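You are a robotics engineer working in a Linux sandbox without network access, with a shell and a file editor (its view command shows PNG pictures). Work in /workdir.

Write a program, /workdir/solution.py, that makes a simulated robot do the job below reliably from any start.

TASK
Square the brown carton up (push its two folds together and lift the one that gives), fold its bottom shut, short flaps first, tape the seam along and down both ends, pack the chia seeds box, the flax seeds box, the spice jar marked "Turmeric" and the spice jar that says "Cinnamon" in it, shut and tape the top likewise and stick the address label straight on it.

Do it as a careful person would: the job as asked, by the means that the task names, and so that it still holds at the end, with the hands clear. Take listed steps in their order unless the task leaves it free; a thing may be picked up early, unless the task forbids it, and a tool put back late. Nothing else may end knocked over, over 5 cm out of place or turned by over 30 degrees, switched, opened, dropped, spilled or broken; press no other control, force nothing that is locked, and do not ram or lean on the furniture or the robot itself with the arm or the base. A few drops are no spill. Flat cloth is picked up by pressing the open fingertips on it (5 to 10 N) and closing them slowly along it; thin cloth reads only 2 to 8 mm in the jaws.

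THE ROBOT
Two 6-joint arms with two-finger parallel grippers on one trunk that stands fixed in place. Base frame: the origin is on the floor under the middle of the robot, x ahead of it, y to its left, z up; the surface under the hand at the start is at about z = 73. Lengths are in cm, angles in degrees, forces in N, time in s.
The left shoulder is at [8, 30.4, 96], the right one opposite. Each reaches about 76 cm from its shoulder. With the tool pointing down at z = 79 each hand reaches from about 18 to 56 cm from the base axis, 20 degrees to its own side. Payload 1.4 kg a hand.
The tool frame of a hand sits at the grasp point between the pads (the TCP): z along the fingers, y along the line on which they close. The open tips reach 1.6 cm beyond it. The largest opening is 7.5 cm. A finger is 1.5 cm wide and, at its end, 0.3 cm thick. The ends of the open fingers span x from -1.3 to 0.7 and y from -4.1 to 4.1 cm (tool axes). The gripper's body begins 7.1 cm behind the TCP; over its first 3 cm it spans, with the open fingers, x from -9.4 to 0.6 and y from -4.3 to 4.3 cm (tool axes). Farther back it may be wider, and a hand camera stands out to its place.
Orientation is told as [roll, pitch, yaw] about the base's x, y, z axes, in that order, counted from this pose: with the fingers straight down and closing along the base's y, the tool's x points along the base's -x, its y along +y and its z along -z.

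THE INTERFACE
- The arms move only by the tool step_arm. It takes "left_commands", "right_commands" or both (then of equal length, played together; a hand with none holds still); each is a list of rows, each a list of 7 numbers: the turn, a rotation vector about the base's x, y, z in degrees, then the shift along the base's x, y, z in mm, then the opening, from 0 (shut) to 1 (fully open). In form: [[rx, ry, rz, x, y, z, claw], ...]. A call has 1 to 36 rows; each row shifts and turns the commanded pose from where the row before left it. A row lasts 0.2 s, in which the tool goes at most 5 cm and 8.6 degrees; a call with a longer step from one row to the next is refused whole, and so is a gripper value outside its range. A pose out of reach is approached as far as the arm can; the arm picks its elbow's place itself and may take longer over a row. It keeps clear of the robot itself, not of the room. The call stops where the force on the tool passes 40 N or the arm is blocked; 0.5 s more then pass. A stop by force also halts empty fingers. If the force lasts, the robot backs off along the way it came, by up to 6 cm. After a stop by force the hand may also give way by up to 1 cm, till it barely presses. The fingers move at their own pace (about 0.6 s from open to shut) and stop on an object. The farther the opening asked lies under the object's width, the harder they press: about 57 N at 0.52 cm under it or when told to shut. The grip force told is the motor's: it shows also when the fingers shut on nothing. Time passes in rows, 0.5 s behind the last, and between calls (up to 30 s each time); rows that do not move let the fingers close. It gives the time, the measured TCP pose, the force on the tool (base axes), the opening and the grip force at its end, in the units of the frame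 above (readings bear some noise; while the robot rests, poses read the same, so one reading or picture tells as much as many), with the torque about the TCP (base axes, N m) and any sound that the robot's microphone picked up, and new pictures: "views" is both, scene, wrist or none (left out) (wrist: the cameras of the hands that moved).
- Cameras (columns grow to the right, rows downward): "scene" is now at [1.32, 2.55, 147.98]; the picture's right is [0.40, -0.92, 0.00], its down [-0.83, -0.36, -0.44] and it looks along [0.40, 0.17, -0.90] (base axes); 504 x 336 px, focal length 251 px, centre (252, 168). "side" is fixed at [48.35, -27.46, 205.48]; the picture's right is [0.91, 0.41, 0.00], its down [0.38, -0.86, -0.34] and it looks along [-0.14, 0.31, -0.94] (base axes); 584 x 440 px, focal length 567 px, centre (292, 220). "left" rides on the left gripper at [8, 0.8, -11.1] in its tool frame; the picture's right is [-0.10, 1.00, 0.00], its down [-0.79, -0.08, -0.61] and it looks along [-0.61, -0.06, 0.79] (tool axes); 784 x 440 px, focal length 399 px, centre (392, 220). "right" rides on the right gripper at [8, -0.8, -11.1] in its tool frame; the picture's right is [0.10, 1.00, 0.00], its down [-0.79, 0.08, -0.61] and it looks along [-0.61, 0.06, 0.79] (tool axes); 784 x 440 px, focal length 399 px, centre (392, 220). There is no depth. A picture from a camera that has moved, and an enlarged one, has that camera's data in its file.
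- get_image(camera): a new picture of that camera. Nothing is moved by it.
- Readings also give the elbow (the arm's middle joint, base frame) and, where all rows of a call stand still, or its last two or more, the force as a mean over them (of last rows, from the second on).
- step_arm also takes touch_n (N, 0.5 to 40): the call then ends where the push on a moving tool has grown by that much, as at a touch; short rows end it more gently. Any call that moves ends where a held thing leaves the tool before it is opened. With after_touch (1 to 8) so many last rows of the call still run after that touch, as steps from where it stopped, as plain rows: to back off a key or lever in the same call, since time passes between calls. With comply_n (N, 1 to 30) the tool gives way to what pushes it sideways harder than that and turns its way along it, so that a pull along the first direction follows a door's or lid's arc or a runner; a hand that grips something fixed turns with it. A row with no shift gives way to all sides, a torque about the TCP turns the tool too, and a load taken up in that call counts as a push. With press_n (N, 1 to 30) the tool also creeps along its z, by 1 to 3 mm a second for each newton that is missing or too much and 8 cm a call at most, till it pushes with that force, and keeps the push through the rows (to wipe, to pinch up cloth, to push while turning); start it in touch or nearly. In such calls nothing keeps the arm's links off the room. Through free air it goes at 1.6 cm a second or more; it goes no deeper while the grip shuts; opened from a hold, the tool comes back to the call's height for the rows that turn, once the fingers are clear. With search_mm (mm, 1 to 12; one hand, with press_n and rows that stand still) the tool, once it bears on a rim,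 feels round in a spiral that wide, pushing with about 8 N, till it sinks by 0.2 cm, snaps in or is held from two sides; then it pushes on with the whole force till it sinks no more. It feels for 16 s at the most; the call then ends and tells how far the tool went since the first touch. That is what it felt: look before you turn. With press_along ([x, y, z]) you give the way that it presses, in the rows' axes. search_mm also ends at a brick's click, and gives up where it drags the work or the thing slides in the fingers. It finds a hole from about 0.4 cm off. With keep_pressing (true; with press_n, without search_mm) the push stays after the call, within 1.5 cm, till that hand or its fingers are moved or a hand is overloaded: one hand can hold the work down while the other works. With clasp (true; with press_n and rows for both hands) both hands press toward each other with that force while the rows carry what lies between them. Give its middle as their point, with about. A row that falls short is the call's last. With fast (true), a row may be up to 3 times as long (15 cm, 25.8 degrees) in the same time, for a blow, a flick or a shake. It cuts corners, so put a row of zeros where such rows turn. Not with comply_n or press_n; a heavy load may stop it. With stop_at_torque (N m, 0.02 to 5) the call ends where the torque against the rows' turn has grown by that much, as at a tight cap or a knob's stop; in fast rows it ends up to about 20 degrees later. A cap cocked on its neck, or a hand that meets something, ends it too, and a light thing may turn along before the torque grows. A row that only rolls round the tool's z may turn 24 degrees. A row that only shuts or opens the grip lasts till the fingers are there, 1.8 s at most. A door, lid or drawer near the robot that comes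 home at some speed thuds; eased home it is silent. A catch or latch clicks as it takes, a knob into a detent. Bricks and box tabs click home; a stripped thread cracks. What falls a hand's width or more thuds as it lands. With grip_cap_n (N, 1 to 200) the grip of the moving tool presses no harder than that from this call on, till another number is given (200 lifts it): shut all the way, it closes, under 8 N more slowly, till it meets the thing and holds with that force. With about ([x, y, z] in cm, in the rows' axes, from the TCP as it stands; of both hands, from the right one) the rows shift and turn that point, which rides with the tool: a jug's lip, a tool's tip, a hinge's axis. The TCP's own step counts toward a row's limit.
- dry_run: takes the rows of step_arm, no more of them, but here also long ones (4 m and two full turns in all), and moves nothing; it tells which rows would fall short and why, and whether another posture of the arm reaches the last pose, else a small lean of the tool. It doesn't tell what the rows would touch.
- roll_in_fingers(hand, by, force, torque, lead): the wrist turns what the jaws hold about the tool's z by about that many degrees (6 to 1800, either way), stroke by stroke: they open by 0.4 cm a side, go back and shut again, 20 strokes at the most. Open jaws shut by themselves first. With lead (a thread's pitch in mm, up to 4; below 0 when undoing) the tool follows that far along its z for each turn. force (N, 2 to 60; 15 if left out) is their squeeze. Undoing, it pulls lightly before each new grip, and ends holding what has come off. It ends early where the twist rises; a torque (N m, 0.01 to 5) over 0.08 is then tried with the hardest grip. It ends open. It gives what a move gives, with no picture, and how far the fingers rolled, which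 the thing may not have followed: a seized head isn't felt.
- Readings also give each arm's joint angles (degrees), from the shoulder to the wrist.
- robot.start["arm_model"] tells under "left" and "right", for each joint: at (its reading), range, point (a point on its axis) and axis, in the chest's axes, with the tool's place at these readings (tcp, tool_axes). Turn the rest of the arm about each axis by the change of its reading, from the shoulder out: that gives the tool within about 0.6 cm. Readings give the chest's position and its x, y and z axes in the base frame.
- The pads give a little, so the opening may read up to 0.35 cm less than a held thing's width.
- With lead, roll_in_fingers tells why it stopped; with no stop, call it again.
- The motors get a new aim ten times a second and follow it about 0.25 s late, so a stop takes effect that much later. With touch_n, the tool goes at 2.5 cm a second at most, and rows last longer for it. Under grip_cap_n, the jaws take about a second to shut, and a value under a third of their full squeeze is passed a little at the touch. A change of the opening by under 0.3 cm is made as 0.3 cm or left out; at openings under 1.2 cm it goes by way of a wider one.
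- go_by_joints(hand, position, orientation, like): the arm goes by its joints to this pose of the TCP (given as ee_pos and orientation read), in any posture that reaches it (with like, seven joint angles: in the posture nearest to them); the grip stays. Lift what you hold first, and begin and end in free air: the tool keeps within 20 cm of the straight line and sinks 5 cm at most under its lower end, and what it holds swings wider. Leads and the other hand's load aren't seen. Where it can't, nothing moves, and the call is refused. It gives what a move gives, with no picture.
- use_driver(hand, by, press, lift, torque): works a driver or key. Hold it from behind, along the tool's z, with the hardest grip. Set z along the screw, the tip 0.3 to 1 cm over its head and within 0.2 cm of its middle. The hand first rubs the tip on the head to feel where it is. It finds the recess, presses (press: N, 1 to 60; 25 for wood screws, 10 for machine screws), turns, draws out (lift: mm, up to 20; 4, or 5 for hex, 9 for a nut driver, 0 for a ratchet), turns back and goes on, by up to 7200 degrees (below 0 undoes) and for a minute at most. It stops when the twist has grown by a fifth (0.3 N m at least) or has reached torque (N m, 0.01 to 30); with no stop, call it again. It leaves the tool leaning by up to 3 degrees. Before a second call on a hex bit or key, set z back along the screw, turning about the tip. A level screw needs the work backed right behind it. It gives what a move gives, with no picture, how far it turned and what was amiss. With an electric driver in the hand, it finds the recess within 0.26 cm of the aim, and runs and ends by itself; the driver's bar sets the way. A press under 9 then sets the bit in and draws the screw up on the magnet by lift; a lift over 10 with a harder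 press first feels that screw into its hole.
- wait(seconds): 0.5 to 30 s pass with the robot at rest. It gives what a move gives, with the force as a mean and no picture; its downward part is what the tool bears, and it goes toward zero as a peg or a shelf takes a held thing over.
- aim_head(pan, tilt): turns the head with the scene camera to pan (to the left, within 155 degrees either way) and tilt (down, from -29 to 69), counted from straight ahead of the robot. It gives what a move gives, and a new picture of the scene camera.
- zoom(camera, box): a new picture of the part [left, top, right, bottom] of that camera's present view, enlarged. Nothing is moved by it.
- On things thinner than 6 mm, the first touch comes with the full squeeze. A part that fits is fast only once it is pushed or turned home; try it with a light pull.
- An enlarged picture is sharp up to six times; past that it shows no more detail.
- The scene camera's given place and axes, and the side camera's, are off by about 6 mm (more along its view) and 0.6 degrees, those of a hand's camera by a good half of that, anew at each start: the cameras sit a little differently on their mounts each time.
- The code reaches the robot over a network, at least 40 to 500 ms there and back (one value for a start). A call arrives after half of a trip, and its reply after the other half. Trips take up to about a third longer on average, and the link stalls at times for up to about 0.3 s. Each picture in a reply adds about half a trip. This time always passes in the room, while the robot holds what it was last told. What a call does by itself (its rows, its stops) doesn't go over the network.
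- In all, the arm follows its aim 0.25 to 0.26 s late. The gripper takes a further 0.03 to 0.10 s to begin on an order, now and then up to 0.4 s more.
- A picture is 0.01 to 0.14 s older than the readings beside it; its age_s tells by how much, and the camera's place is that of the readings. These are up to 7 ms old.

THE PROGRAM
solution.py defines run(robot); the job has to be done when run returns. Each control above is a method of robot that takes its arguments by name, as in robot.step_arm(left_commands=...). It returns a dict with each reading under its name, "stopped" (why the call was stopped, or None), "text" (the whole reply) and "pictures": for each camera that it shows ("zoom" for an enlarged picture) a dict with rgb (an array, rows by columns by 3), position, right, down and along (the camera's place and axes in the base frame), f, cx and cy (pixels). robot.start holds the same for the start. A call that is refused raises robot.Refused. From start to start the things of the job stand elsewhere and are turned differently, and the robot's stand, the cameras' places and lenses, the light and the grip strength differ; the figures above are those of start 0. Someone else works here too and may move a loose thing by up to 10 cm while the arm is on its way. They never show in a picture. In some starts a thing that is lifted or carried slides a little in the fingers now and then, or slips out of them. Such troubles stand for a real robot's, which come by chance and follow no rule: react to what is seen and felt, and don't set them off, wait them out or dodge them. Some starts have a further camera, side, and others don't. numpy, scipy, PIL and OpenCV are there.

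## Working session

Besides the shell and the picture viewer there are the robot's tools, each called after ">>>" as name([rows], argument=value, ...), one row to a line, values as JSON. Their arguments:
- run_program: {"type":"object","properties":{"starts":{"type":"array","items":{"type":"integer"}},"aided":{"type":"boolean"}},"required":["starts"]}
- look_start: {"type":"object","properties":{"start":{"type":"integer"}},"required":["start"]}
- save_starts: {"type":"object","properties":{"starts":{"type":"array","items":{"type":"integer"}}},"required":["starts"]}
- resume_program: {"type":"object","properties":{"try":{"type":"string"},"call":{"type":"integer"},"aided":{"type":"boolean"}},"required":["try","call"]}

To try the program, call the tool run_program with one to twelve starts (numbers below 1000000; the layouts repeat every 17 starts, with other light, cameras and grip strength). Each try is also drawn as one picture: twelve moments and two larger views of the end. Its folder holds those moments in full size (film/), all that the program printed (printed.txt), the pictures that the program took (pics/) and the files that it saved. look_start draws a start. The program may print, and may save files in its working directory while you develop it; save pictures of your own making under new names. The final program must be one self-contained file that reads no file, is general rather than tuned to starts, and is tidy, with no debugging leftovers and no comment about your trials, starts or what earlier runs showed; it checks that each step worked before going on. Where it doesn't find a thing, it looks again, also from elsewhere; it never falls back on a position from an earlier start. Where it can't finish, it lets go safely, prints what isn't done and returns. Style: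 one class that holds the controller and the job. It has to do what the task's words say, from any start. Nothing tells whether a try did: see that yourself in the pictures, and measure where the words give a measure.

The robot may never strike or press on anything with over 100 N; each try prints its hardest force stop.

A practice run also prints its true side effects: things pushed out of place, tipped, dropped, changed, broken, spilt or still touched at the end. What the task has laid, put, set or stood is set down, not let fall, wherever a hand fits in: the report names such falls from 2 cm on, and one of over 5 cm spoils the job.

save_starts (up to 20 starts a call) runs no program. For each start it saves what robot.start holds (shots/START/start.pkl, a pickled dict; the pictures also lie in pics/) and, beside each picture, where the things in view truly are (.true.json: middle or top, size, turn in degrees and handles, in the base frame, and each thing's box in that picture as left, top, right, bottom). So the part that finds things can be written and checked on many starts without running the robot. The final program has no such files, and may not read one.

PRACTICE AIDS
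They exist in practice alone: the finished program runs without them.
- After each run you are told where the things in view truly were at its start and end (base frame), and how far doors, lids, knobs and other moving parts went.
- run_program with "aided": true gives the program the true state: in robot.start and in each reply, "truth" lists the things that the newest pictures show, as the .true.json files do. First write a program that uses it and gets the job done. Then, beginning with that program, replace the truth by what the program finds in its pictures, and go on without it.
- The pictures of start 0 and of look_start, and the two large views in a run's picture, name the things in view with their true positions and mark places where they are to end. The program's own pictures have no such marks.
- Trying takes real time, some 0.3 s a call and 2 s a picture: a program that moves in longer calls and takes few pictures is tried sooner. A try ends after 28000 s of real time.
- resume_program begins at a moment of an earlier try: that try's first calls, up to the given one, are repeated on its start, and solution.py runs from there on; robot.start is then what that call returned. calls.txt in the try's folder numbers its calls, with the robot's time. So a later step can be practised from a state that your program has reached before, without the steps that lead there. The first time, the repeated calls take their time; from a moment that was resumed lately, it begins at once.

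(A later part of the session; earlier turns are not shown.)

```bash
cd /workdir && cat src/j_gun.py src/j_tape.py dev/wrap.py dev/t5.py dev/t6.py build
```

```text
    # ------------------------------------------------------------ the tape gun

    def look_for_gun(self):
        points = corners(slab(self.solids['trays'][1][0], (46, 46), 4))
        self.clear_view(np.concatenate([corners(solid) for solid in self.solids['tape gun']]))
        picture = self.look(points)
        self.take_tone_of_wood(picture)
        self.find_gun(picture)

    def gun_ways(self, places, camera_side):
        """For places (x, y, yaw) of the lying gun and for several grips: poses over the handle and at it, and a rating."""
        lean, place = ([TAPING_LEAN], [-5.8]) if camera_side > 0 else grid([28, 40, 15, 0, -10], [-7.3])
        grips = gun_grip(camera_side, np.array(lean), np.array(place))
        frames = standing(*np.transpose(places), GUN_LEVEL)[:, None] @ grips
        ways = shift([8 * Z, 3 * Z, 0 * Z]) @ frames[:, :, None]
        rating = self.rate('right', ways.reshape(-1, 3, 4, 4), self.obstacles(['tape gun']), opening=5, tips=4)
        return ways, rating.reshape(ways.shape[:2]), grips

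    def take_gun(self, camera_side):
        """Takes the gun by its handle and lifts it, with the hand's camera towards its nose (1) or away (-1)."""
        place = self.things['tape gun']
        (ways,), (rating,), grips = self.gun_ways([place], camera_side)
        index = self.best('take the tape gun', rating)
        way = ways[index]
        self.travel('right', way[0], 5, hold=0)
        self.move('right', *way[1:], step=1, hold=2)
        self.grip('right', 0, hold=6, grip_cap_n=200)
        if not 1.6 < self.width('right') < 2.8:
            self.grip('right', 5)
            self.move('right', way[0])
            raise Trouble('did not get hold of the tape gun')
        grip = np.linalg.inv(standing(*place, GUN_LEVEL)) @ self.hand_pose('right')
        grip[1, 3] = grips[index][1, 3]
        self.load['right'] = gun_load(grip)
        self.solids['tape gun'] = []
        self.move('right', way[1], way[0], step=1.2)

    def measure_gun(self):
        """Corrects how the gun sits in the hand, from the head's view of it. Returns how well it fits."""
        held, hand = self.load['right']['frame'], self.hand_pose('right')
        picture = self.look(np.concatenate([corners(solid) for solid in gun_solids(hand @ held)]))

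        def changed(values):
            return shift(values[:3]) @ pose(spin(values[3:])) @ held

        guesses = [(0, 0, 0, 0, angle, 0) for angle in (0, -6, 6, -14, 14)]
        values, quality = fit_best([picture], lambda v: gun_model(hand @ changed(v)), guesses, (.5, .3, .3, 1.2, 4, 1.2), keep=2)
        self.note('gun', values, quality)
        self.load['right'] = gun_load(np.linalg.inv(changed(values)))
        return quality

    def lay_gun(self, place):
        """Lays the held gun down at a place (x, y, yaw)."""
        frame = standing(*place, GUN_LEVEL)
        down = frame @ np.linalg.inv(self.load['right']['frame'])
        self.travel('right', shift(6 * Z) @ down, hold=0)
        self.move('right', shift(1.5 * Z) @ down, shift(-.3 * Z) @ down, step=.7, hold=2)
        self.load['right'] = None
        self.move('right', down)
        self.grip('right', 5)
        self.things['tape gun'], self.solids['tape gun'] = np.array(place), gun_solids(frame)
        self.move('right', shift(8 * Z) @ down, hold=0)

    def turn_gun_for_taping(self):
        """Turns the gun on its tray until the wrist can take it with its camera towards the nose."""
        x, y, yaw = self.things['tape gun']
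        if self.gun_ways([(x, y, yaw)], 1)[1].max() > .3:
            return
        tray = self.solids['trays'][1][0]
        places = np.column_stack(grid(tray[0, 3] + np.array([-3, 0, 3]), tray[1, 3] + np.array([-2, 0]), np.arange(0, 70, 5)))
        rating = np.minimum(self.gun_ways(places, 1)[1].max(1), self.gun_ways(places, -1)[1].max(1))
        place = places[self.best('turn the tape gun', rating, np.linalg.norm((places - (x, y, yaw)) * (.05, .05, .01), axis=1))]
        self.take_gun(-1)
        self.lay_gun(place)
        self.look_for_gun()

    # ------------------------------------------------------------ taping

    def roller_way(self, path):
        """Waypoints for the gun. A row has the roller's place along the seam and over it, the tilt and the push."""
        along, over, tilt, push_along, push_up = np.array(path, float).T
        top, held = carton_top(self.carton), self.load['right']['frame']
        frames = (top @ shift(np.outer(along, X) + np.outer(over, Z)) @ turn(Y, tilt) @ pose(np.column_stack([-Z, X, -Y]))
                  @ shift(-ROLLER) @ np.linalg.inv(held))
        pushes = np.outer(push_along, top[:3, 0]) + np.outer(push_up, Z)
        return [pushing(frame, push, apply(held, ROLLER)) for frame, push in zip(frames, pushes)]

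    def roller_place(self):
        """Where the roller is along the seam, across it and over it."""
        return apply(np.linalg.inv(carton_top(self.carton)) @ self.hand_pose('right') @ self.load['right']['frame'], ROLLER)

    def gun_sweep(self, way):
        """The balls that the right arm and the gun pass through on a way."""
        centres, radii = self.along('right', np.array([frame for frame, _ in way]))
        return centres.reshape(-1, 3), np.tile(radii, len(way))

    def hold_long_flaps(self, other):
        """Presses both long flaps shut with the left fingers near the seam's left end."""
        angles, openings = np.array([45, 60, 75, 90]), [7.5, 7.5, 6.8, 4.9, 3.8, 3.4]
        heights = np.r_[9, 6, 4.6 * cos(angles) + .1]
        lean, side = grid([35, 45, 55], [1, -1])
        grips = tool(np.outer(sin(lean), X) - np.outer(cos(lean), Z), -np.outer(side, X), np.zeros(3))
        aside = 3.2 * (sin(self.carton['upper'][NEAR]) - sin(self.carton['upper'][FAR]))
        tips = np.column_stack([np.full(6, -5), aside * np.array([1, 1, 1, .5, 0, 0]), heights])
        way = self.choose('hold the long flaps', 'left', carton_top(self.carton) @ shift(tips) @ grips[:, None],
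                          self.obstacles(['carton']), abs(lean - 45) / 20, opening=np.array(openings), other=other)
        self.travel('left', way[0], FULL_OPENING, hold=0)
        self.move('left', way[1], step=1.2)
        for frame, angle, opening in zip(way[2:], angles, openings[2:]):
            self.move('left', pushing(frame, -16 * sin(angle) * Z), opening=opening)
        self.carton, = self.with_flaps([90], NEAR, FAR)

    def hold_edge(self, other):
        """Moves the left fingertips from the seam to the far edge of the carton's top, and presses there."""
        place, lean, heading, roll = grid([-6, -2, 2, 6], [30, 45, 58], [-90, -65, -40, -15, 10], [0, 45, -45, 90, -90, 180])
        ahead = np.column_stack([cos(heading), sin(heading), 0 * heading])
        grips = tool(ahead * sin(lean)[:, None] - np.outer(cos(lean), Z), -ahead, np.outer(place, X) + (WIDTH / 2 - .9) * Y)
        ways = carton_top(self.carton) @ shift([(0, 0, 3.5), (0, 0, .3)]) @ (grips @ turn(Z, roll))[:, None]
        above, down = self.choose('steady the carton', 'left', ways, self.obstacles(), abs(lean - 30) / 40 + abs(place) / 15
                                  + abs(sin(roll)) / 5, opening=0, tips=4, other=other)
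        seam = self.aim['left'][0]
        self.move('left', seam, shift(3.5 * Z) @ seam)
        self.travel('left', above, 0, hold=0)
        self.move('left', down, pushing(down, -16 * Z), step=1)
        return down

    def roll_tape(self, path, backing=None, **options):
        """Leads the roller along a path, against the left hand's hold if given. Returns whether tape was heard to run."""
        ways = {'right': self.roller_way(path)}
        if backing is not None:
            along = carton_top(self.carton)[:3, 0]
            ways['left'] = [pushing(backing, -16 * Z - .7 * row[3] * along) for row in path]
        self.heard = ''
        self.follow(ways, **{'step': .6, 'hold': 2, **options})
        self.note('roll', self.roller_place(), self.heard)
        return 'rip' in self.heard

    def tape_seam(self):
        """Runs tape up the right end wall, along the seam and down the left end wall, and cuts it there."""
        end = LENGTH / 2 + BOARD + ROLLER_RADIUS
        on, low = ROLLER_RADIUS, -5.3
        up = [(end + 2, low, 5, 0, 0), (end, low, 5, 0, 0), (end, low, 5, -5, 0), (end, -.4, 5, -5, 0)]
        over = [(end, -.4, 5, 0, 0), (end + .7, -.4, 5, 0, 0), (end + .7, 2, 5, 0, 0), (end - 2.2, 2, 5, 0, 0),
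                (end - 2.2, on, 5, 0, 0), (end - 2.2, on, 5, 0, -6), (1, on, 0, 0, -6)]
        along = [(-4, on, -20, 0, -6), (-7, on, -45, 0, -6), (-8.3, on, -58, 0, -5)]
        down = [(-8.5, 1.3, -58, 0, 0), (-end - .5, 1.3, -58, 0, 0), (-end - .6, -1.2, -58, 0, 0),
                (-end, -1.2, -58, 0, 0), (-end, -1.2, -58, 5, 0), (-end, low, -58, 5, 0)]
        cut = [(-end, low, tilt, 5, 0) for tilt in (-38, -31, -24, -17)]
        self.travel('right', self.roller_way([(end + 5.5, -3, 5, 0, 0)])[0][0], hold=3)
        self.measure_gun()
        self.hold_long_flaps(self.gun_sweep(self.roller_way(up + over)))
        self.roll_tape(up[:1], step=1.5)
        self.roll_tape(up[1:3], hold=3)
        stuck = self.roll_tape(up[3:])
        self.roll_tape(over[:5], step=.8)
        stuck &= self.roll_tape(over[5:])
        backing = self.hold_edge(self.gun_sweep(self.roller_way(over[-1:] + along + down + cut[:1])))
        stuck &= self.roll_tape(along, backing)
        self.roll_tape(down[:3], backing)
        self.roll_tape(down[3:5], backing, hold=3)
        stuck &= self.roll_tape(down[5:], backing)
        for row in cut:
            self.roll_tape([row], backing)
            if 'snap' in self.heard:
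                break
        self.roll_tape([(*row[:3], 0, 0), (-end - 3, low + 1, row[2], 0, 0), (-end - 3, 4, row[2], 0, 0)], backing, step=1.5, hold=0)
        self.move('left', backing, shift(4 * Z) @ backing, hold=0)
        self.park('left')
        return stuck
import pickle, base64, zlib, time, traceback
np.set_printoptions(precision=2, suppress=True, linewidth=170)
def pack(o):
    if isinstance(o, dict):
        return {k: (('png', cv2.imencode('.png', v)[1].tobytes()) if k == 'rgb' else pack(v)) for k, v in o.items()}
    return type(o)(pack(v) for v in o) if isinstance(o, (list, tuple)) else o
def unpack(o):
    if isinstance(o, dict):
        return {k: (cv2.imdecode(np.frombuffer(v[1], np.uint8), 1) if k == 'rgb' else unpack(v)) for k, v in o.items()}
    return type(o)(unpack(v) for v in o) if isinstance(o, (list, tuple)) else o
def keep(name, o): pickle.dump(pack(o), open(name + '.pkl', 'wb'))
def fetch(name): return unpack(pickle.load(open(name, 'rb')))
class Dev(CartonPacker):
    def __init__(s, robot):
        super().__init__(robot); s.n = 0; s.truth = robot.start.get('truth', []); s.t0 = time.time()
        if STATE:
            d = unpack(pickle.loads(base64.b64decode(STATE))); d.pop('reading', None); s.__dict__.update(d)
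    def call(s, name, **a):
        r = super().call(name, **a); s.n += 1
        if 'truth' in r: s.truth = r['truth']
        if name == 'step_arm' and (r['stopped'] or 'out of reach' in r['text']):
            print(f'[{s.n}] STOP', [l for l in r['text'].splitlines() if not l.startswith(('left_', 'right_', 'clock', 'chest', 'head'))])
            for h in SIDE:
                if h + '_commands' in a:
                    print('  ', h, 'now', r[h + '_joint angles'], 'F', r[h + '_contact_force'])
                    if s.verbose: print(np.c_[np.arange(1, len(s.sent[h]) + 1), inverse(h, s.sent[h])[0], inverse(h, s.sent[h])[1]].round(0))
        return r
    verbose = False
    def send(s, targets, options):
        s.sent = targets; return super().send(targets, options)
    def state(s):
        d = {k: v for k, v in s.__dict__.items() if k not in ('robot', 'truth', 't0', 'last_rate', 'sent') and not callable(v)}
        d['reading'] = {k: v for k, v in s.reading.items() if k not in ('pictures', 'truth')}
        if d['head']: d['head'] = dict(d['head'], rgb=0 * d['head']['rgb'])
        return d
    def mark(s, tag):
        keep(f'st_{s.n:04d}_{tag}', s.state()); print(f"[{s.n}] {tag} t={s.reading['clock']:.0f} real={time.time()-s.t0:.0f} cpu={time.process_time():.0f}")
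    def true(s, name): return [t for t in s.truth if t['name'] == name]
    def tell(s, tag='', look=True):
        if look: s.call('get_image', camera='scene')
        print(f'[{s.n}]', tag, ' '.join((t['name'][13:].replace('bottom','B').replace('top','T').replace(' flap','').replace(' wall','W').replace(' ','')+'=%.0f'%t['now'] if 'now' in t else f"C={t['centre']} yaw {t['yaw']} tilt {t['tilt']}") for t in sorted(s.truth,key=lambda t:t['name']) if t['name'].startswith('brown') and 'inside' not in t['name'] and ('now' not in t or abs(t['now'])>1.5) and not t['name'].endswith(('back wall','left wall'))))
    def note(s, *a): print('  ', *[('%.2f' % x if isinstance(x, float) else x) for x in a])
    def mine(s, tag='', q=0):
        c = s.carton; f = c['frame']
        print(f"  {tag} q={q:.2f} at {f[:3,3]} yaw {yaw_of(f):.1f} skew {c['skew']:.0f} up {c['upper'].round()}", end=' '); s.tell()
    def best(s, what, rating, cost=0):
        try: k = super().best(what, rating, cost)
        except Trouble:
            if len(rating) == len(s.last_rate[-1]): s.why(2)
            raise
        if (s.verbose or rating[k] < .25) and len(rating) == len(s.last_rate[-1]): print('  ' + what, f'ok {(rating>0).sum()}/{len(rating)}', end=''); s.why(pick=[k])
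        return k
    def snap(s, scale=3):
        s.photo(s.carton['frame'][None, :3, 3], scale)
    def rate(s, hand, candidates, obstacles, **options):
        r = super().rate(hand, candidates, obstacles, **options); s.last_rate = hand, candidates, obstacles, options, r; return r
    def why(s, count=3, pick=None):
        hand, C, obstacles, options, r = s.last_rate
        for k in (np.argsort(-r)[:count] if pick is None else pick):
            a, m = s.solve(hand, C[k]); room = s.clearance(hand, a, obstacles, **options); i = room.argmin(); t = 2 * options.get('tips', 0)
            c, rad = s.balls(hand, a, options.get('opening')); d = np.array([(box_distance(c, o) - rad)[i, t:-2] for o in obstacles]); j, ball = np.unravel_index(d.argmin(), d.shape)
            f = obstacles[j][0]; f = f[i] if f.ndim == 3 else f
            print(f'  why {hand} #{k} {r[k]:.2f}: margin {m.min():.0f}@{m.argmin()} q={a[m.argmin()].round()} jump {abs(np.diff(a,axis=0)).max(initial=0):.0f} room {room.min():.1f}@{i} (solid {d.min():.1f} ball {ball+t}/{len(rad)} at {c[i,ball+t].round()} box {f[:3,3].round()} {obstacles[j][1].round(1)}) z={C[k][i][:3,2]} x={C[k][i][:3,0]}')
def run(robot):
    b = Dev(robot); b.verbose = True
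    b.place_carton(44.5, -17, -48); b.mark('placed')
    out = b.hold_short_flaps(); b.tell('held')
    b.fold_long_flap(FAR); b.move('right', *out); b.mine('far', b.measure_carton(flaps=(3, 5, 10, 5)))
    b.fold_long_flap(NEAR); b.mine('near', b.measure_carton(flaps=(10, 3, 5, 3))); b.mark('long')
    b.look_for_gun(); b.turn_gun_for_taping(); b.take_gun(1)
    b.travel('right', b.roller_way([(16, -3, 5, 0, 0)])[0][0], hold=3)
    b.measure_gun(); b.mark('ready')
    def go(tag, path, snap=False, **o):
        b.heard = ''
        b.move('right', *b.roller_way(path), **dict(dict(step=.6, hold=2), **o))
        print('  ', tag, b.roller_place(), b.heard)
    A = b.roller_way([(13.5, -5, 5, 0, 0), (10.4, -5, 5, 0, 0), (9.6, 1.8, 5, 0, 0), (1, 1, 0, 0, 0)])
    B = b.roller_way([(1, 1, 0, 0, 0), (-4, 1, -20, 0, 0), (-8.3, 1, -45, 0, 0), (-11, 1, -58, 0, 0), (-10.4, -5, -58, 0, 0), (-10.4, -5, -35, 0, 0)])
    b.hold_long_flaps(b.gun_sweep(A)); b.tell('held')
    go('near', [(12.5, -5, 5, 0, 0)], step=1.5)
    go('wall', [(10.4, -5, 5, 0, 0), (10.4, -5, 5, -5, 0)], hold=3)
    go('up', [(10.4, -.5, 5, -5, 0)])
    go('edge', [(10.1, .9, 5, -2, 1), (9.6, 1.7, 5, 0, 1), (8.8, 1.5, 5, 0, 0), (8.8, 1.05, 5, 0, -6)])
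    go('mid', [(1, 1.05, 0, 0, -6)]); b.mark('mid')
    down = b.hold_edge(b.gun_sweep(B)); b.tell('edge held'); b.mark('edge')
    e = carton_top(b.carton)[:3, 0]
    def go(tag, path, snap=False, **o):
        b.heard = ''
        b.follow({'right': b.roller_way(path), 'left': [pushing(down, -16 * Z - .7 * max(p[3], 0) * e) for p in path]}, **dict(dict(step=.6, hold=2), **o))
        g = np.linalg.inv(carton_top(b.carton)) @ b.hand_pose('right') @ b.load['right']['frame']
        print('  ', tag, b.roller_place(), 'tilt %.0f' % np.degrees(np.arctan2(-g[0, 0], -g[2, 0])), np.array(b.reading['right_contact_force']) @ carton_top(b.carton)[:3, :3], b.heard, end=' ')
        b.call('get_image', camera='left'); print([(t['centre'], t['yaw']) for t in b.true('brown carton')])
    go('far', [(-4, 1.05, -20, 0, -6), (-7, 1.05, -45, 0, -6)])
    go('far2', [(-8.3, 1.05, -58, 0, -5)]); b.mark('far')
    go('over', [(-8.5, 1.3, -58, 0, 0), (-10.9, 1.3, -58, 0, 0), (-11, -1.2, -58, 0, 0)])
    go('wall', [(-10.4, -1.2, -58, 0, 0), (-10.4, -1.2, -58, 5, 0)], hold=3)
    go('down', [(-10.4, -5, -58, 5, 0)]); b.mark('down')
    for g in (-50, -42, -34, -26, -18):
        go(g, [(-10.4, -5, g, 5, 0)])
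        if 'snap' in b.heard: break
    go('off', [(-10.4, -5, g, 0, 0), (-14, -4, g, 0, 0)])
    go('up', [(-15, 6, g, 0, 0)], step=1.5)
    b.move('left', down, shift(4 * Z) @ down)
    b.park('left'); b.travel('right', b.roller_way([(18, 5, 5, 0, 0)])[0][0]); b.snap(4); b.mark('taped')
    b.call('get_image', camera='side')
def run(robot):
    b = Dev(robot); b.verbose = True
    def goods(): print([(t['name'][:5], t['centre'], t.get('tilt')) for t in b.truth if t['name'].endswith(('box', 'jar'))])
    b.lay_gun(b.things['tape gun']); b.park()
    b.mine('taped', b.measure_carton()); b.mark('laid')
    b.tumble_carton((50, b.free_place(46, -16, -90)[1]))
    b.mine('tumbled', b.measure_carton(skew=0)); b.mark('tumbled')
    b.stand_up(*b.free_place(34.5, -11, -100))
    b.mine('stood', b.measure_carton(skew=0, flaps=5)); b.snap(); b.mark('stood')
    for n in PLACES:
        b.pack(n); b.park(); b.mine(n, b.measure_carton(skew=0, flaps=3)); goods(); b.mark(n[:4])
    b.snap()
#!/usr/bin/env python3
"""build [dev/x.py [state.pkl]]: concatenates src/ (+ dev wrapper, test file, embedded state) into solution.py"""
import sys,glob,py_compile,base64,os
os.chdir('/workdir')
s=''.join(open(f).read() for f in sorted(glob.glob('src/[a-y]_*.py')))
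if len(sys.argv)>1:
    st=base64.b64encode(open(sys.argv[2],'rb').read()).decode() if len(sys.argv)>2 else None
    s+='\n\nSTATE='+repr(st)+'\n'+open('dev/wrap.py').read()+'\n'+open(sys.argv[1]).read()
else: s+=open('src/z_run.py').read()
open('solution.py','w').write(s); py_compile.compile('solution.py',doraise=True)
```

```bash
cd /workdir && cat src/g_open.py src/b_vision.py
```

```text
    # ------------------------------------------------------------ squaring the carton up

    def floor_room(self, places, points):
        """How far points of something flat stay from trays and card, at each of its places (x, y, yaw)."""
        points = apply(standing(*np.moveaxis(places, -1, 0), TABLE + .5), points)
        return np.min([box_distance(points, (frame, half + 99 * Z)).min(-1)
                       for frame, half in self.solids['trays'] + self.solids['card']], 0)

    def align_carton(self):
        """Drags the flat carton to where there is room to open it, with its bottom flaps towards the robot."""
        u, v = grid(np.linspace(-1, 1, 11), np.linspace(-1, 1, 9))
        rim = np.column_stack([u * (LENGTH + WIDTH) / 2, v * (HEIGHT / 2 + FLAP), 0 * u])[np.maximum(abs(u), abs(v)) == 1]
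        fingers = np.array([((LENGTH + WIDTH) / 2 + 2, side * 4.2, 0) for side in (1, -1)])

        def awkwardness(places):
            x, y, yaw = places.T
            room = self.floor_room(places, np.vstack([rim, fingers]))
            return (abs(x - 50) / 2 + abs(y + 20) / 8 + abs(wrap(yaw + 90)) / 8 + np.interp(room, (-9, .2, 1.5), (30, 1, 0))
                    + 2 * np.maximum(self.table_edge + 12.8 - x, 0))

        places = np.column_stack(grid(np.arange(44, 55, 1.), np.arange(-32, -5, .5), np.arange(-98, -81, 4.)))
        goal = places[awkwardness(places).argmin()]
        for attempt in range(6):
            frame = self.carton['frame']
            here = np.r_[apply(frame, WIDTH / 2 * X)[:2], goal[2] + wrap(yaw_of(frame) - goal[2])]
            if np.diff(awkwardness(np.array([goal, here]))) < 1.6 + .5 * attempt:
                return
            share = np.linspace(0, 1, 13)[:, None]
            bends = np.column_stack(grid(np.arange(-6, 7, 1.5), np.arange(-6, 7, 1.5), [-20, 0, 20]))[:, None]
            ways = here + (goal - here) * share + bends * np.sin(np.pi * share)**.5
            room = np.minimum(self.floor_room(ways[:, 1:-1], rim), 1.5).mean(1)
            way = ways[np.argmax(room - np.linalg.norm(bends[:, 0] * (1, 1, .2), axis=1) / 40)]
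            self.drag_carton(way[:max(2, np.cumprod(abs(way[:, 2] - here[2]) < 70).sum())])
            self.park()
            self.find_flat_carton(self.overview())
        raise Trouble('could not lay the carton straight')

    def drag_carton(self, places):
        """Slides the flat carton's middle through places (x, y, yaw) under a fingertip of each hand."""
        places = np.concatenate([places[:1], places, places[-1:]])
        frames = standing(*places[:, :2].T, places[:, 2] - places[[0, -1], 2].mean(), TABLE + 2 * BOARD)
        roll, lean, slant = grid(np.arange(0, 360, 45), [15, 30], [0, .25, .5])
        ways, other = {}, ()
        for hand, side in SIDE.items():
            tips = apply(frames, 9.5 * side * Y)
            tips[[0, -1], 2] += 4
            grips = tool(np.column_stack([slant, -side * sin(lean), -cos(lean)]), X, np.zeros(3)) @ turn(Z, roll)
            ways[hand] = self.choose('drag the carton', hand, shift(tips) @ grips[:, None], self.obstacles(['carton', 'table']),
                                     (lean - 15) / 40 + slant, opening=0, other=other)
            other = self.along(hand, ways[hand], 0)
        for hand, way in ways.items():
            self.travel(hand, way[0], 0, hold=0)
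        pushes = {}
        for hand, way in ways.items():
            heading = np.gradient(way[1:-1, :3, 3], axis=0)
            heading /= np.linalg.norm(heading, axis=1, keepdims=True) + .1
            pushes[hand] = [way[1], pushing(way[1], -5 * Z),
                            *(pushing(frame, 1.5 * ahead - 5 * Z) for frame, ahead in zip(way[2:-1], heading[1:])),
                            pushing(way[-2], -5 * Z), way[-2], way[-1]]
        self.follow(pushes, step=1.3)
        self.carton = lying_carton(*apply(standing(*places[-1]), -WIDTH / 2 * X)[:2], places[-1, 2], 2)

    def fold_tip(self, carton, angle):
        """Where fingertips touch the lying carton's right wall, just under its upper fold, at a skew."""
        below = np.interp(angle, (36, 110), (.25, 1.5))
        return apply(carton['frame'], (LENGTH / 2 + .8 + WIDTH * cos(angle), WIDTH * (sin(angle) - .5) - BOARD - below, 0))

    def pin_poses(self, tips, leans):
        """Rows of poses in which the left fingertips come down on the lying carton's lowest flap from the robot's side."""
        e, up, near = self.carton['frame'][:3, :3].T
        slant, lean = grid([-.2, -.05, .1, .25, .4], leans)
        along = np.outer(slant, e) - np.outer(sin(lean), near) - np.outer(cos(lean), up)
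        return tool(along[:, None], -e, np.array(tips)), abs(slant - .25) + abs(lean - leans[0]) / 15

    def fold_poses(self, tips):
        """Rows of poses in which the open right fingers push the lying carton's fold."""
        e, up, near = self.carton['frame'][:3, :3].T
        slant = np.array([-.3, -.15, .05, .2, .35])
        return tool((np.outer(slant, e) - up)[:, None], -e, np.array(tips)), 2 * abs(slant - .05)

    def start_opening(self):
        """Holds the left fold's lower layer and pushes the right fold towards it, lifting it as it gives."""
        e, up, near = self.carton['frame'][:3, :3].T
        strip = apply(self.carton['frame'], (0, -WIDTH / 2 - BOARD, HEIGHT / 2 + FLAP))
        angles = (2, 6, 10, 15, 20, 28, 35, 42)
        tips = [self.fold_tip(self.carton, angle) for angle in angles]
        behind = tips[0] + .7 * e - .1 * up
        around = self.obstacles(['carton', 'table', 'trays'])
        ways, cost = self.pin_poses([strip + 4 * up, strip], [18])
        above, pin = self.choose('hold the flat carton', 'left', ways, around, cost, opening=0, other=())
        ways, cost = self.fold_poses([behind + 5 * up, behind, *tips, self.fold_tip(self.carton, 20) + 2 * e])
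        way = self.choose('push the fold', 'right', ways, around, cost, opening=FULL_OPENING, other=self.along('left', pin, 0))
        self.travel('right', way[0], FULL_OPENING, hold=0)
        self.travel('left', above, 0, hold=0)
        pin = self.pin_strip(pin, near)
        self.move('right', way[1], step=1, hold=2)
        self.move('right', *(pushing(frame, -6 * e) for frame in way[2:-1]), step=.5, hold=8)
        self.move('right', pushing(way[-3], -3 * e), way[-1], shift(5 * up) @ way[-1], step=1)
        self.move('left', pin, shift(2 * near + 2 * up) @ pin, step=1)
        self.carton['skew'] = 18

    def pin_strip(self, edge, outwards):
        """Steps the left fingertips off the upper layer on to the narrow strip of the lower one that stands out."""
        levels = []
        for offset in np.r_[-1.2, np.arange(-.45, 1.2, .14)]:
            frame = shift(offset * outwards) @ edge
            self.move('left', shift(1.8 * Z) @ frame, frame, step=.5)
            levels.append(self.fingertip('left')[2])
            self.note('probe', offset, (self.fingertip('left') - apply(edge, TIP * Z)) @ outwards, levels[-1] - TABLE)
            if levels[-1] < levels[0] - .25:
                self.move('left', pushing(shift(.2 * Z) @ frame, -12 * Z), hold=2)
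                self.note('pinned', (self.fingertip('left') - apply(edge, TIP * Z)) @ outwards, self.fingertip('left')[2] - TABLE)
                return shift(.2 * Z) @ frame
            self.move('left', shift(1.8 * Z) @ frame, step=1, hold=0)
        raise Trouble('did not feel the edge of the flat carton')

    def overbend(self):
        """Pushes the half open carton well past square, as its creases spring back."""
        carton = self.carton
        e, up, near = carton['frame'][:3, :3].T
        goods = [solid for name in THINGS for solid in self.solids[name]]
        for slide in np.arange(np.clip(carton['frame'][1, 3] + 16, 0, 5), 9, .5):
            bent = carton_panels(dict(carton, frame=shift(slide * e) @ carton['frame'], skew=135))
            points = np.concatenate([np.linspace(*edge, 15) for edge in outline(bent.values())[0]])
            if min(box_distance(points, solid).min() for solid in goods) > 1.2:
                break
        angles = np.linspace(carton['skew'], 134, 12)
        slides = np.interp(angles, (max(60, angles[0]), 115), (0, slide))[:, None] * e
        spot = apply(carton['frame'], (1, -WIDTH / 2, HEIGHT / 2 + FLAP - .9))
        around = self.obstacles(['carton', 'table', 'trays'])
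        ways, cost = self.pin_poses([spot + 3.5 * near + 2.5 * up, spot + up, *(spot + slides)], [40, 36, 32])
        pin = self.choose('hold the carton down', 'left', ways, around, cost, opening=0, other=())
        tips = [self.fold_tip(carton, angle) for angle in angles] + slides
        back = [self.fold_tip(carton, angle) + slides[-1] for angle in (115, 100, 85, 70)]
        ways, cost = self.fold_poses([tips[0] + 2.5 * e + 4 * up, tips[0] + 2.5 * e, *tips, *back, back[-1] + 5 * up])
        way = self.choose('push the fold', 'right', ways, around, cost, opening=FULL_OPENING, other=self.along('left', pin[-1], 0))
        self.travel('left', pin[0], 0, hold=0)
        self.travel('right', way[0], FULL_OPENING, hold=0)
        self.follow({'left': [pin[1], pin[2], pushing(pin[2], -12 * up)], 'right': [way[1]] * 3}, step=1)
        drag = 3.5 * np.minimum(np.linalg.norm(np.diff(slides, axis=0, prepend=0), axis=1) * 3, 1)
        pushes = [(cos(angle) * up * (angle > 90) - sin(angle) * e) * np.interp(angle, (100, 134), (3, 5.5)) for angle in angles]
        self.follow({'left': [pushing(frame, pull * e - 12 * up) for frame, pull in zip(pin[2:], drag)],
                     'right': [pushing(frame, push) for frame, push in zip(way[2:-5], pushes)]}, step=1)
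        self.call('wait', seconds=12)
        self.move('right', *way[-5:], step=1.5)
        self.move('left', pin[-1], shift(slides[-1]) @ pin[0], step=1)
        self.carton = dict(carton, frame=shift(slides[-1]) @ carton['frame'], skew=88)

    def square_up(self):
        """Opens the flat carton to a square tube that lies on its front wall."""
        for _ in range(9):
            if self.carton['skew'] < 9:
                self.align_carton()
                self.start_opening()
            else:
                self.overbend()
            self.mine('sq', self.measure_lying_carton())
            if self.carton['skew'] > 86:
                return
        if self.carton['skew'] < 78:
            raise Trouble('could not square the carton up')

    def measure_lying_carton(self):
        """Measures the lying carton, however far it has opened."""
        expected, fits = self.carton, []
        for skew in expected['skew'], 2, 20, 45, 70, 90:
            self.carton = dict(expected, skew=skew)
            fits.append((self.measure_carton(skew=8), self.carton))
            if fits[-1][0] > .3:
                break
        quality, self.carton = max(fits, key=lambda fit: fit[0])
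        return quality
# ---------------------------------------------------------------- fitting shapes to pictures

def tones(rgb):
    """Lightness, blueness and greenness; the last two hardly change with the strength of the light."""
    mix = np.array([[1 / 3, -1, -.5], [1 / 3, 0, 1], [1 / 3, 1, -.5]], np.float32)
    return np.log(rgb.astype(np.float32) + 8) @ mix


def edge_field(picture, blur):
    """How clearly an edge runs through each pixel, as a vector that points at twice the angle of its normal."""
    fields = picture.setdefault('fields', {})
    blur = max(.8, 2 ** (round(2 * math.log2(blur)) / 2))
    if blur not in fields:
        step = max(1, int(blur / 1.3))
        height, width = np.array(picture['rgb'].shape[:2]) // step
        image = tones(cv2.resize(picture['rgb'][:height * step, :width * step], (width, height),
                                 interpolation=cv2.INTER_AREA))
        image = cv2.GaussianBlur(image, (0, 0), blur / step) * np.float32((1, 2.5, 2))
        gx, gy = (cv2.Sobel(image, -1, *order) * math.hypot(blur, 1) / step / 3.2 for order in ((1, 0), (0, 1)))
        tensor = np.stack([(gx * gx - gy * gy).sum(-1), 2 * (gx * gy).sum(-1), (gx * gx + gy * gy).sum(-1)], -1)
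        tensor = cv2.GaussianBlur(tensor, (0, 0), .7)
        energy = tensor[..., 2]
        ridge = energy / (cv2.dilate(energy, np.ones((3, 3))) + 1e-9)
        fields[blur] = tensor[..., :2] * (ridge / (energy + .16**2))[..., None], step
    return fields[blur]


def box_edges(solid):
    points = corners(solid)
    return points[[(a, a | bit) for bit in (1, 2, 4) for a in range(8) if not a & bit], :]


def ring_edges(frame, centre, radius, count=24):
    angles = np.linspace(0, 360, count + 1)
    points = apply(frame, centre + radius * (1.004 * np.outer(cos(angles), X) + np.outer(sin(angles), Y)))
    return np.stack([points[:-1], points[1:]], 1)


def hidden(eye, points, solids, balls=None):
    """Which points lie behind boxes or balls."""
    result = np.zeros(len(points), bool)
    for frame, half in solids:
        start, way = (eye - frame[:3, 3]) @ frame[:3, :3], (points - eye) @ frame[:3, :3] + 1e-9
        ends = (np.array([-1, 1])[:, None, None] * np.maximum(half - .04, .001) - start) / way
        enter, leave = ends.min(0).max(-1), ends.max(0).min(-1)
        result |= (enter < leave) & (enter < .999) & (leave > 0)
    if balls is not None:
        offsets = balls[0] - eye
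        along = (unit(points - eye) @ offsets.T).clip(0, np.linalg.norm(points - eye, axis=1)[:, None])
        reached = eye + unit(points - eye)[:, None] * along[..., None]
        result |= (np.linalg.norm(reached - balls[0], axis=-1) < balls[1]).any(1)
    return result


def edge_points(picture, model, values, blur):
    """Points along the visible edges of a model, as a function of its values, and how well points fit those edges."""
    edges, solids = model(values)
    counts = np.ceil(np.linalg.norm(edges[:, 1] - edges[:, 0], axis=1) / max(.5, 1.5 * blur)).astype(int)
    which = np.repeat(np.arange(len(edges)), counts)
    share = np.concatenate([(np.arange(count) + .5) / count for count in counts])[:, None]
    points, direction = edges[which, 0] * (1 - share) + edges[which, 1] * share, unit(edges[which, 1] - edges[which, 0])
    depth = (points - picture['position']) @ picture['along']
    pixels = project(picture, points)
    tangent = (project(picture, points + .1 * direction) - pixels) * 10 * depth[:, None] / picture['f']
    seen = ((depth > 3) & (pixels > 2).all(1) & (pixels < np.array(picture['rgb'].shape[1::-1]) - 3).all(1)
            & ~hidden(picture['position'], points, solids + picture.get('solids', []), picture.get('balls')))
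    weights = np.linalg.norm(tangent[seen], axis=1).clip(0, 1)
    tangent = unit(tangent[seen])
    normal = np.stack([tangent[:, 1]**2 - tangent[:, 0]**2, -2 * tangent[:, 0] * tangent[:, 1]], -1)
    field, step = edge_field(picture, blur * picture['f'] / max(3, np.median(depth)))

    def points_at(other_values):
        lines = model(other_values)[0][which[seen]]
        return lines[:, 0] * (1 - share[seen]) + lines[:, 1] * share[seen]

    def score(moved_pixels):
        if not seen.any():
            return np.zeros(len(moved_pixels))
        return (sample(field, (moved_pixels + .5) / step - .5) * normal).sum(-1).clip(-.1, 1) @ weights

    return points_at, score, weights.sum()


def edge_scorer(picture, model, values, spread, blur):
    """A function that tells for many small changes of a model's values how well its edges fit, and its highest score."""
    points_at, score, weight = edge_points(picture, model, values, blur)
    pixels = project(picture, points_at(values))
    slopes = np.stack([project(picture, points_at(values + .02 * change)) - pixels for change in np.diag(spread)]) / .02
    return lambda changes: score(pixels + np.tensordot(changes, slopes, 1)), weight


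def scan(picture, model, values, offsets):
    """How well a model's edges fit when it is shifted by each of many offsets."""
    points_at, score, weight = edge_points(picture, model, values, .35)
    return score(project(picture, points_at(values).astype(np.float32) + offsets[:, None])) / (weight + 10)


def fit_model(pictures, model, guess, spread, blurs=(.7, .35, .18, .08), pull=.01):
    """Moves a model's values, each within about its spread, until its edges lie on those of the pictures.

    The model turns values into edges and the boxes that hide them. Returns the values and a score up to 1.
    """
    random = np.random.default_rng(0)
    guess, spread = np.array(guess, float), np.array(spread, float)
    values, reach, quality = guess, .8, 0
    for blur in blurs:
        scorers = [edge_scorer(picture, model, values, spread, blur) for picture in pictures]
        total = sum(weight for _, weight in scorers) + 10
        best, scatter = np.zeros(len(guess)), np.full(len(guess), reach)
        for count in (900, 300, 300, 200, 200, 200):
            trials = random.normal(size=(count, len(guess))) * scatter
            alone = np.eye(len(guess))[random.integers(len(guess), size=count // 3)]
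            trials[:count // 3] = alone * random.normal(size=alone.shape) * reach
            trials[0] = 0
            trials += best
            scores = sum(score(trials) for score, _ in scorers) / total
            order = np.argsort(pull * ((trials + (values - guess) / spread)**2).sum(1) - scores)[:12]
            best, quality = trials[order[0]], scores[order[0]]
            scatter = np.minimum(trials[order].std(0) + .1 * scatter, .8 * scatter)
        values, reach = values + best * spread, reach * .45
    return values, quality


def fit_best(pictures, model, guesses, spread, keep=3, blurs=(.7, .35, .18, .08)):
    """Fits from many guesses roughly, and from the best of those finely."""
    rough = sorted((fit_model(pictures, model, guess, spread, blurs[:2]) for guess in guesses), key=lambda f: -f[1])
    return max((fit_model(pictures, model, values, np.array(spread) / 3, blurs[1:]) for values, _ in rough[:keep]),
               key=lambda fit: fit[1])


def table_grid(low, high, pitch, height):
    return np.stack(np.meshgrid(np.arange(low[0], high[0], pitch), np.arange(low[1], high[1], pitch), height,
                                indexing='ij'), -1)[:, :, 0]


def top_view(picture, points):
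    """The tones that a picture shows at a grid of points; NaN where it does not show them."""
    depth = (points - picture['position']) @ picture['along']
    pixels = np.where(depth[..., None] > 1, project(picture, points), -9).clip(-9, 9999)
    size = (points[1, 0, 0] - points[0, 0, 0]) * picture['f'] / np.median(abs(depth))
    image = tones(sample(cv2.GaussianBlur(picture['rgb'], (0, 0), max(.3, .4 * size)), pixels))
    free = np.ones(picture['rgb'].shape[:2], np.float32)
    for centre, radius in zip(*picture.get('balls', ((), ()))):
        distance = (centre - picture['position']) @ picture['along']
        if distance > radius + 1:
            cv2.circle(free, project(picture, centre).astype(int).tolist(), int(radius * picture['f'] / distance), 0, -1)
    image[sample(free, pixels) < .99] = np.nan
    return image


def grain(image):
    """The fine pattern of a top view with its contrast evened out; 0 where nothing is known."""
    known = np.isfinite(image[..., 0]).astype(np.float32)
    light = np.nan_to_num(image[..., 0] + image[..., 1])
    fine, coarse = (cv2.GaussianBlur(light, (0, 0), s) / (cv2.GaussianBlur(known, (0, 0), s) + 1e-6) for s in (.9, 4.5))
    return np.tanh((fine - coarse) / .05) * cv2.erode(known, np.ones((3, 3)))


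def match_patches(pattern, reference, half, reach):
    """For patches of a pattern: their row and column, their shift in the reference, and how firmly it is fixed."""
    matches = []
    margin = half + reach
    for i, j in zip(*grid(*(range(margin, size - margin, half) for size in pattern.shape))):
        patch = pattern[i - half:i + half + 1, j - half:j + half + 1]
        window = reference[i - margin:i + margin + 1, j - margin:j + margin + 1]
        if (patch != 0).mean() < .6 or (window != 0).mean() < .6:
            continue
        fit = cv2.matchTemplate(window, patch, cv2.TM_CCOEFF_NORMED)
        u, v = np.unravel_index(fit.argmax(), fit.shape)
        if fit[u, v] > .35 and 0 < min(u, v) and max(u, v) < 2 * reach:
            peak = fit[u - 1:u + 2, v - 1:v + 2].astype(float)
            mixed = (peak[0, 2] + peak[2, 0] - peak[0, 0] - peak[2, 2]) / 4
            bend = np.array([[-np.diff(peak[:, 1], 2)[0], mixed], [mixed, -np.diff(peak[1], 2)[0]]])
            strengths, axes = np.linalg.eigh(bend)
            if strengths[0] > .002:
                rise = np.array([peak[2, 1] - peak[0, 1], peak[1, 2] - peak[1, 0]]) / 2
                offset = np.array([u, v]) - reach + np.linalg.solve(bend, rise).clip(-1, 1)
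                matches.append((i, j, offset, np.sqrt(np.minimum(strengths / .1, 1))[:, None] * axes.T))
    return matches


def best_places(evidence, points, size, count, against=2.5, yaws=range(0, 180, 5)):
    """Where (x, y, yaw) a rectangle covers more of the evidence than a band around it does."""
    pitch = points[1, 0, 0] - points[0, 0, 0]
    reach = int((np.hypot(*size) / 2 + against) / pitch) + 1
    u, v = np.mgrid[-reach:reach + 1, -reach:reach + 1] * pitch
    scores = []
    for yaw in yaws:
        beyond = np.maximum(abs(u * cos(yaw) + v * sin(yaw)) - size[0] / 2, abs(v * cos(yaw) - u * sin(yaw)) - size[1] / 2)
        inside, band = beyond < 0, (beyond >= 0) & (beyond < against)
        kernel = inside / inside.sum() - band / band.sum()
        scores.append(cv2.filter2D(np.nan_to_num(evidence).astype(np.float32), -1, kernel.astype(np.float32)))
    scores, places = np.array(scores), []
    for _ in range(count):
        k, i, j = np.unravel_index(scores.argmax(), scores.shape)
        places.append(np.array([*points[i, j, :2], yaws[k]]))
        scores[:, np.linalg.norm(points - points[i, j], axis=-1) < .8 * min(size)] = -9
    return places
```

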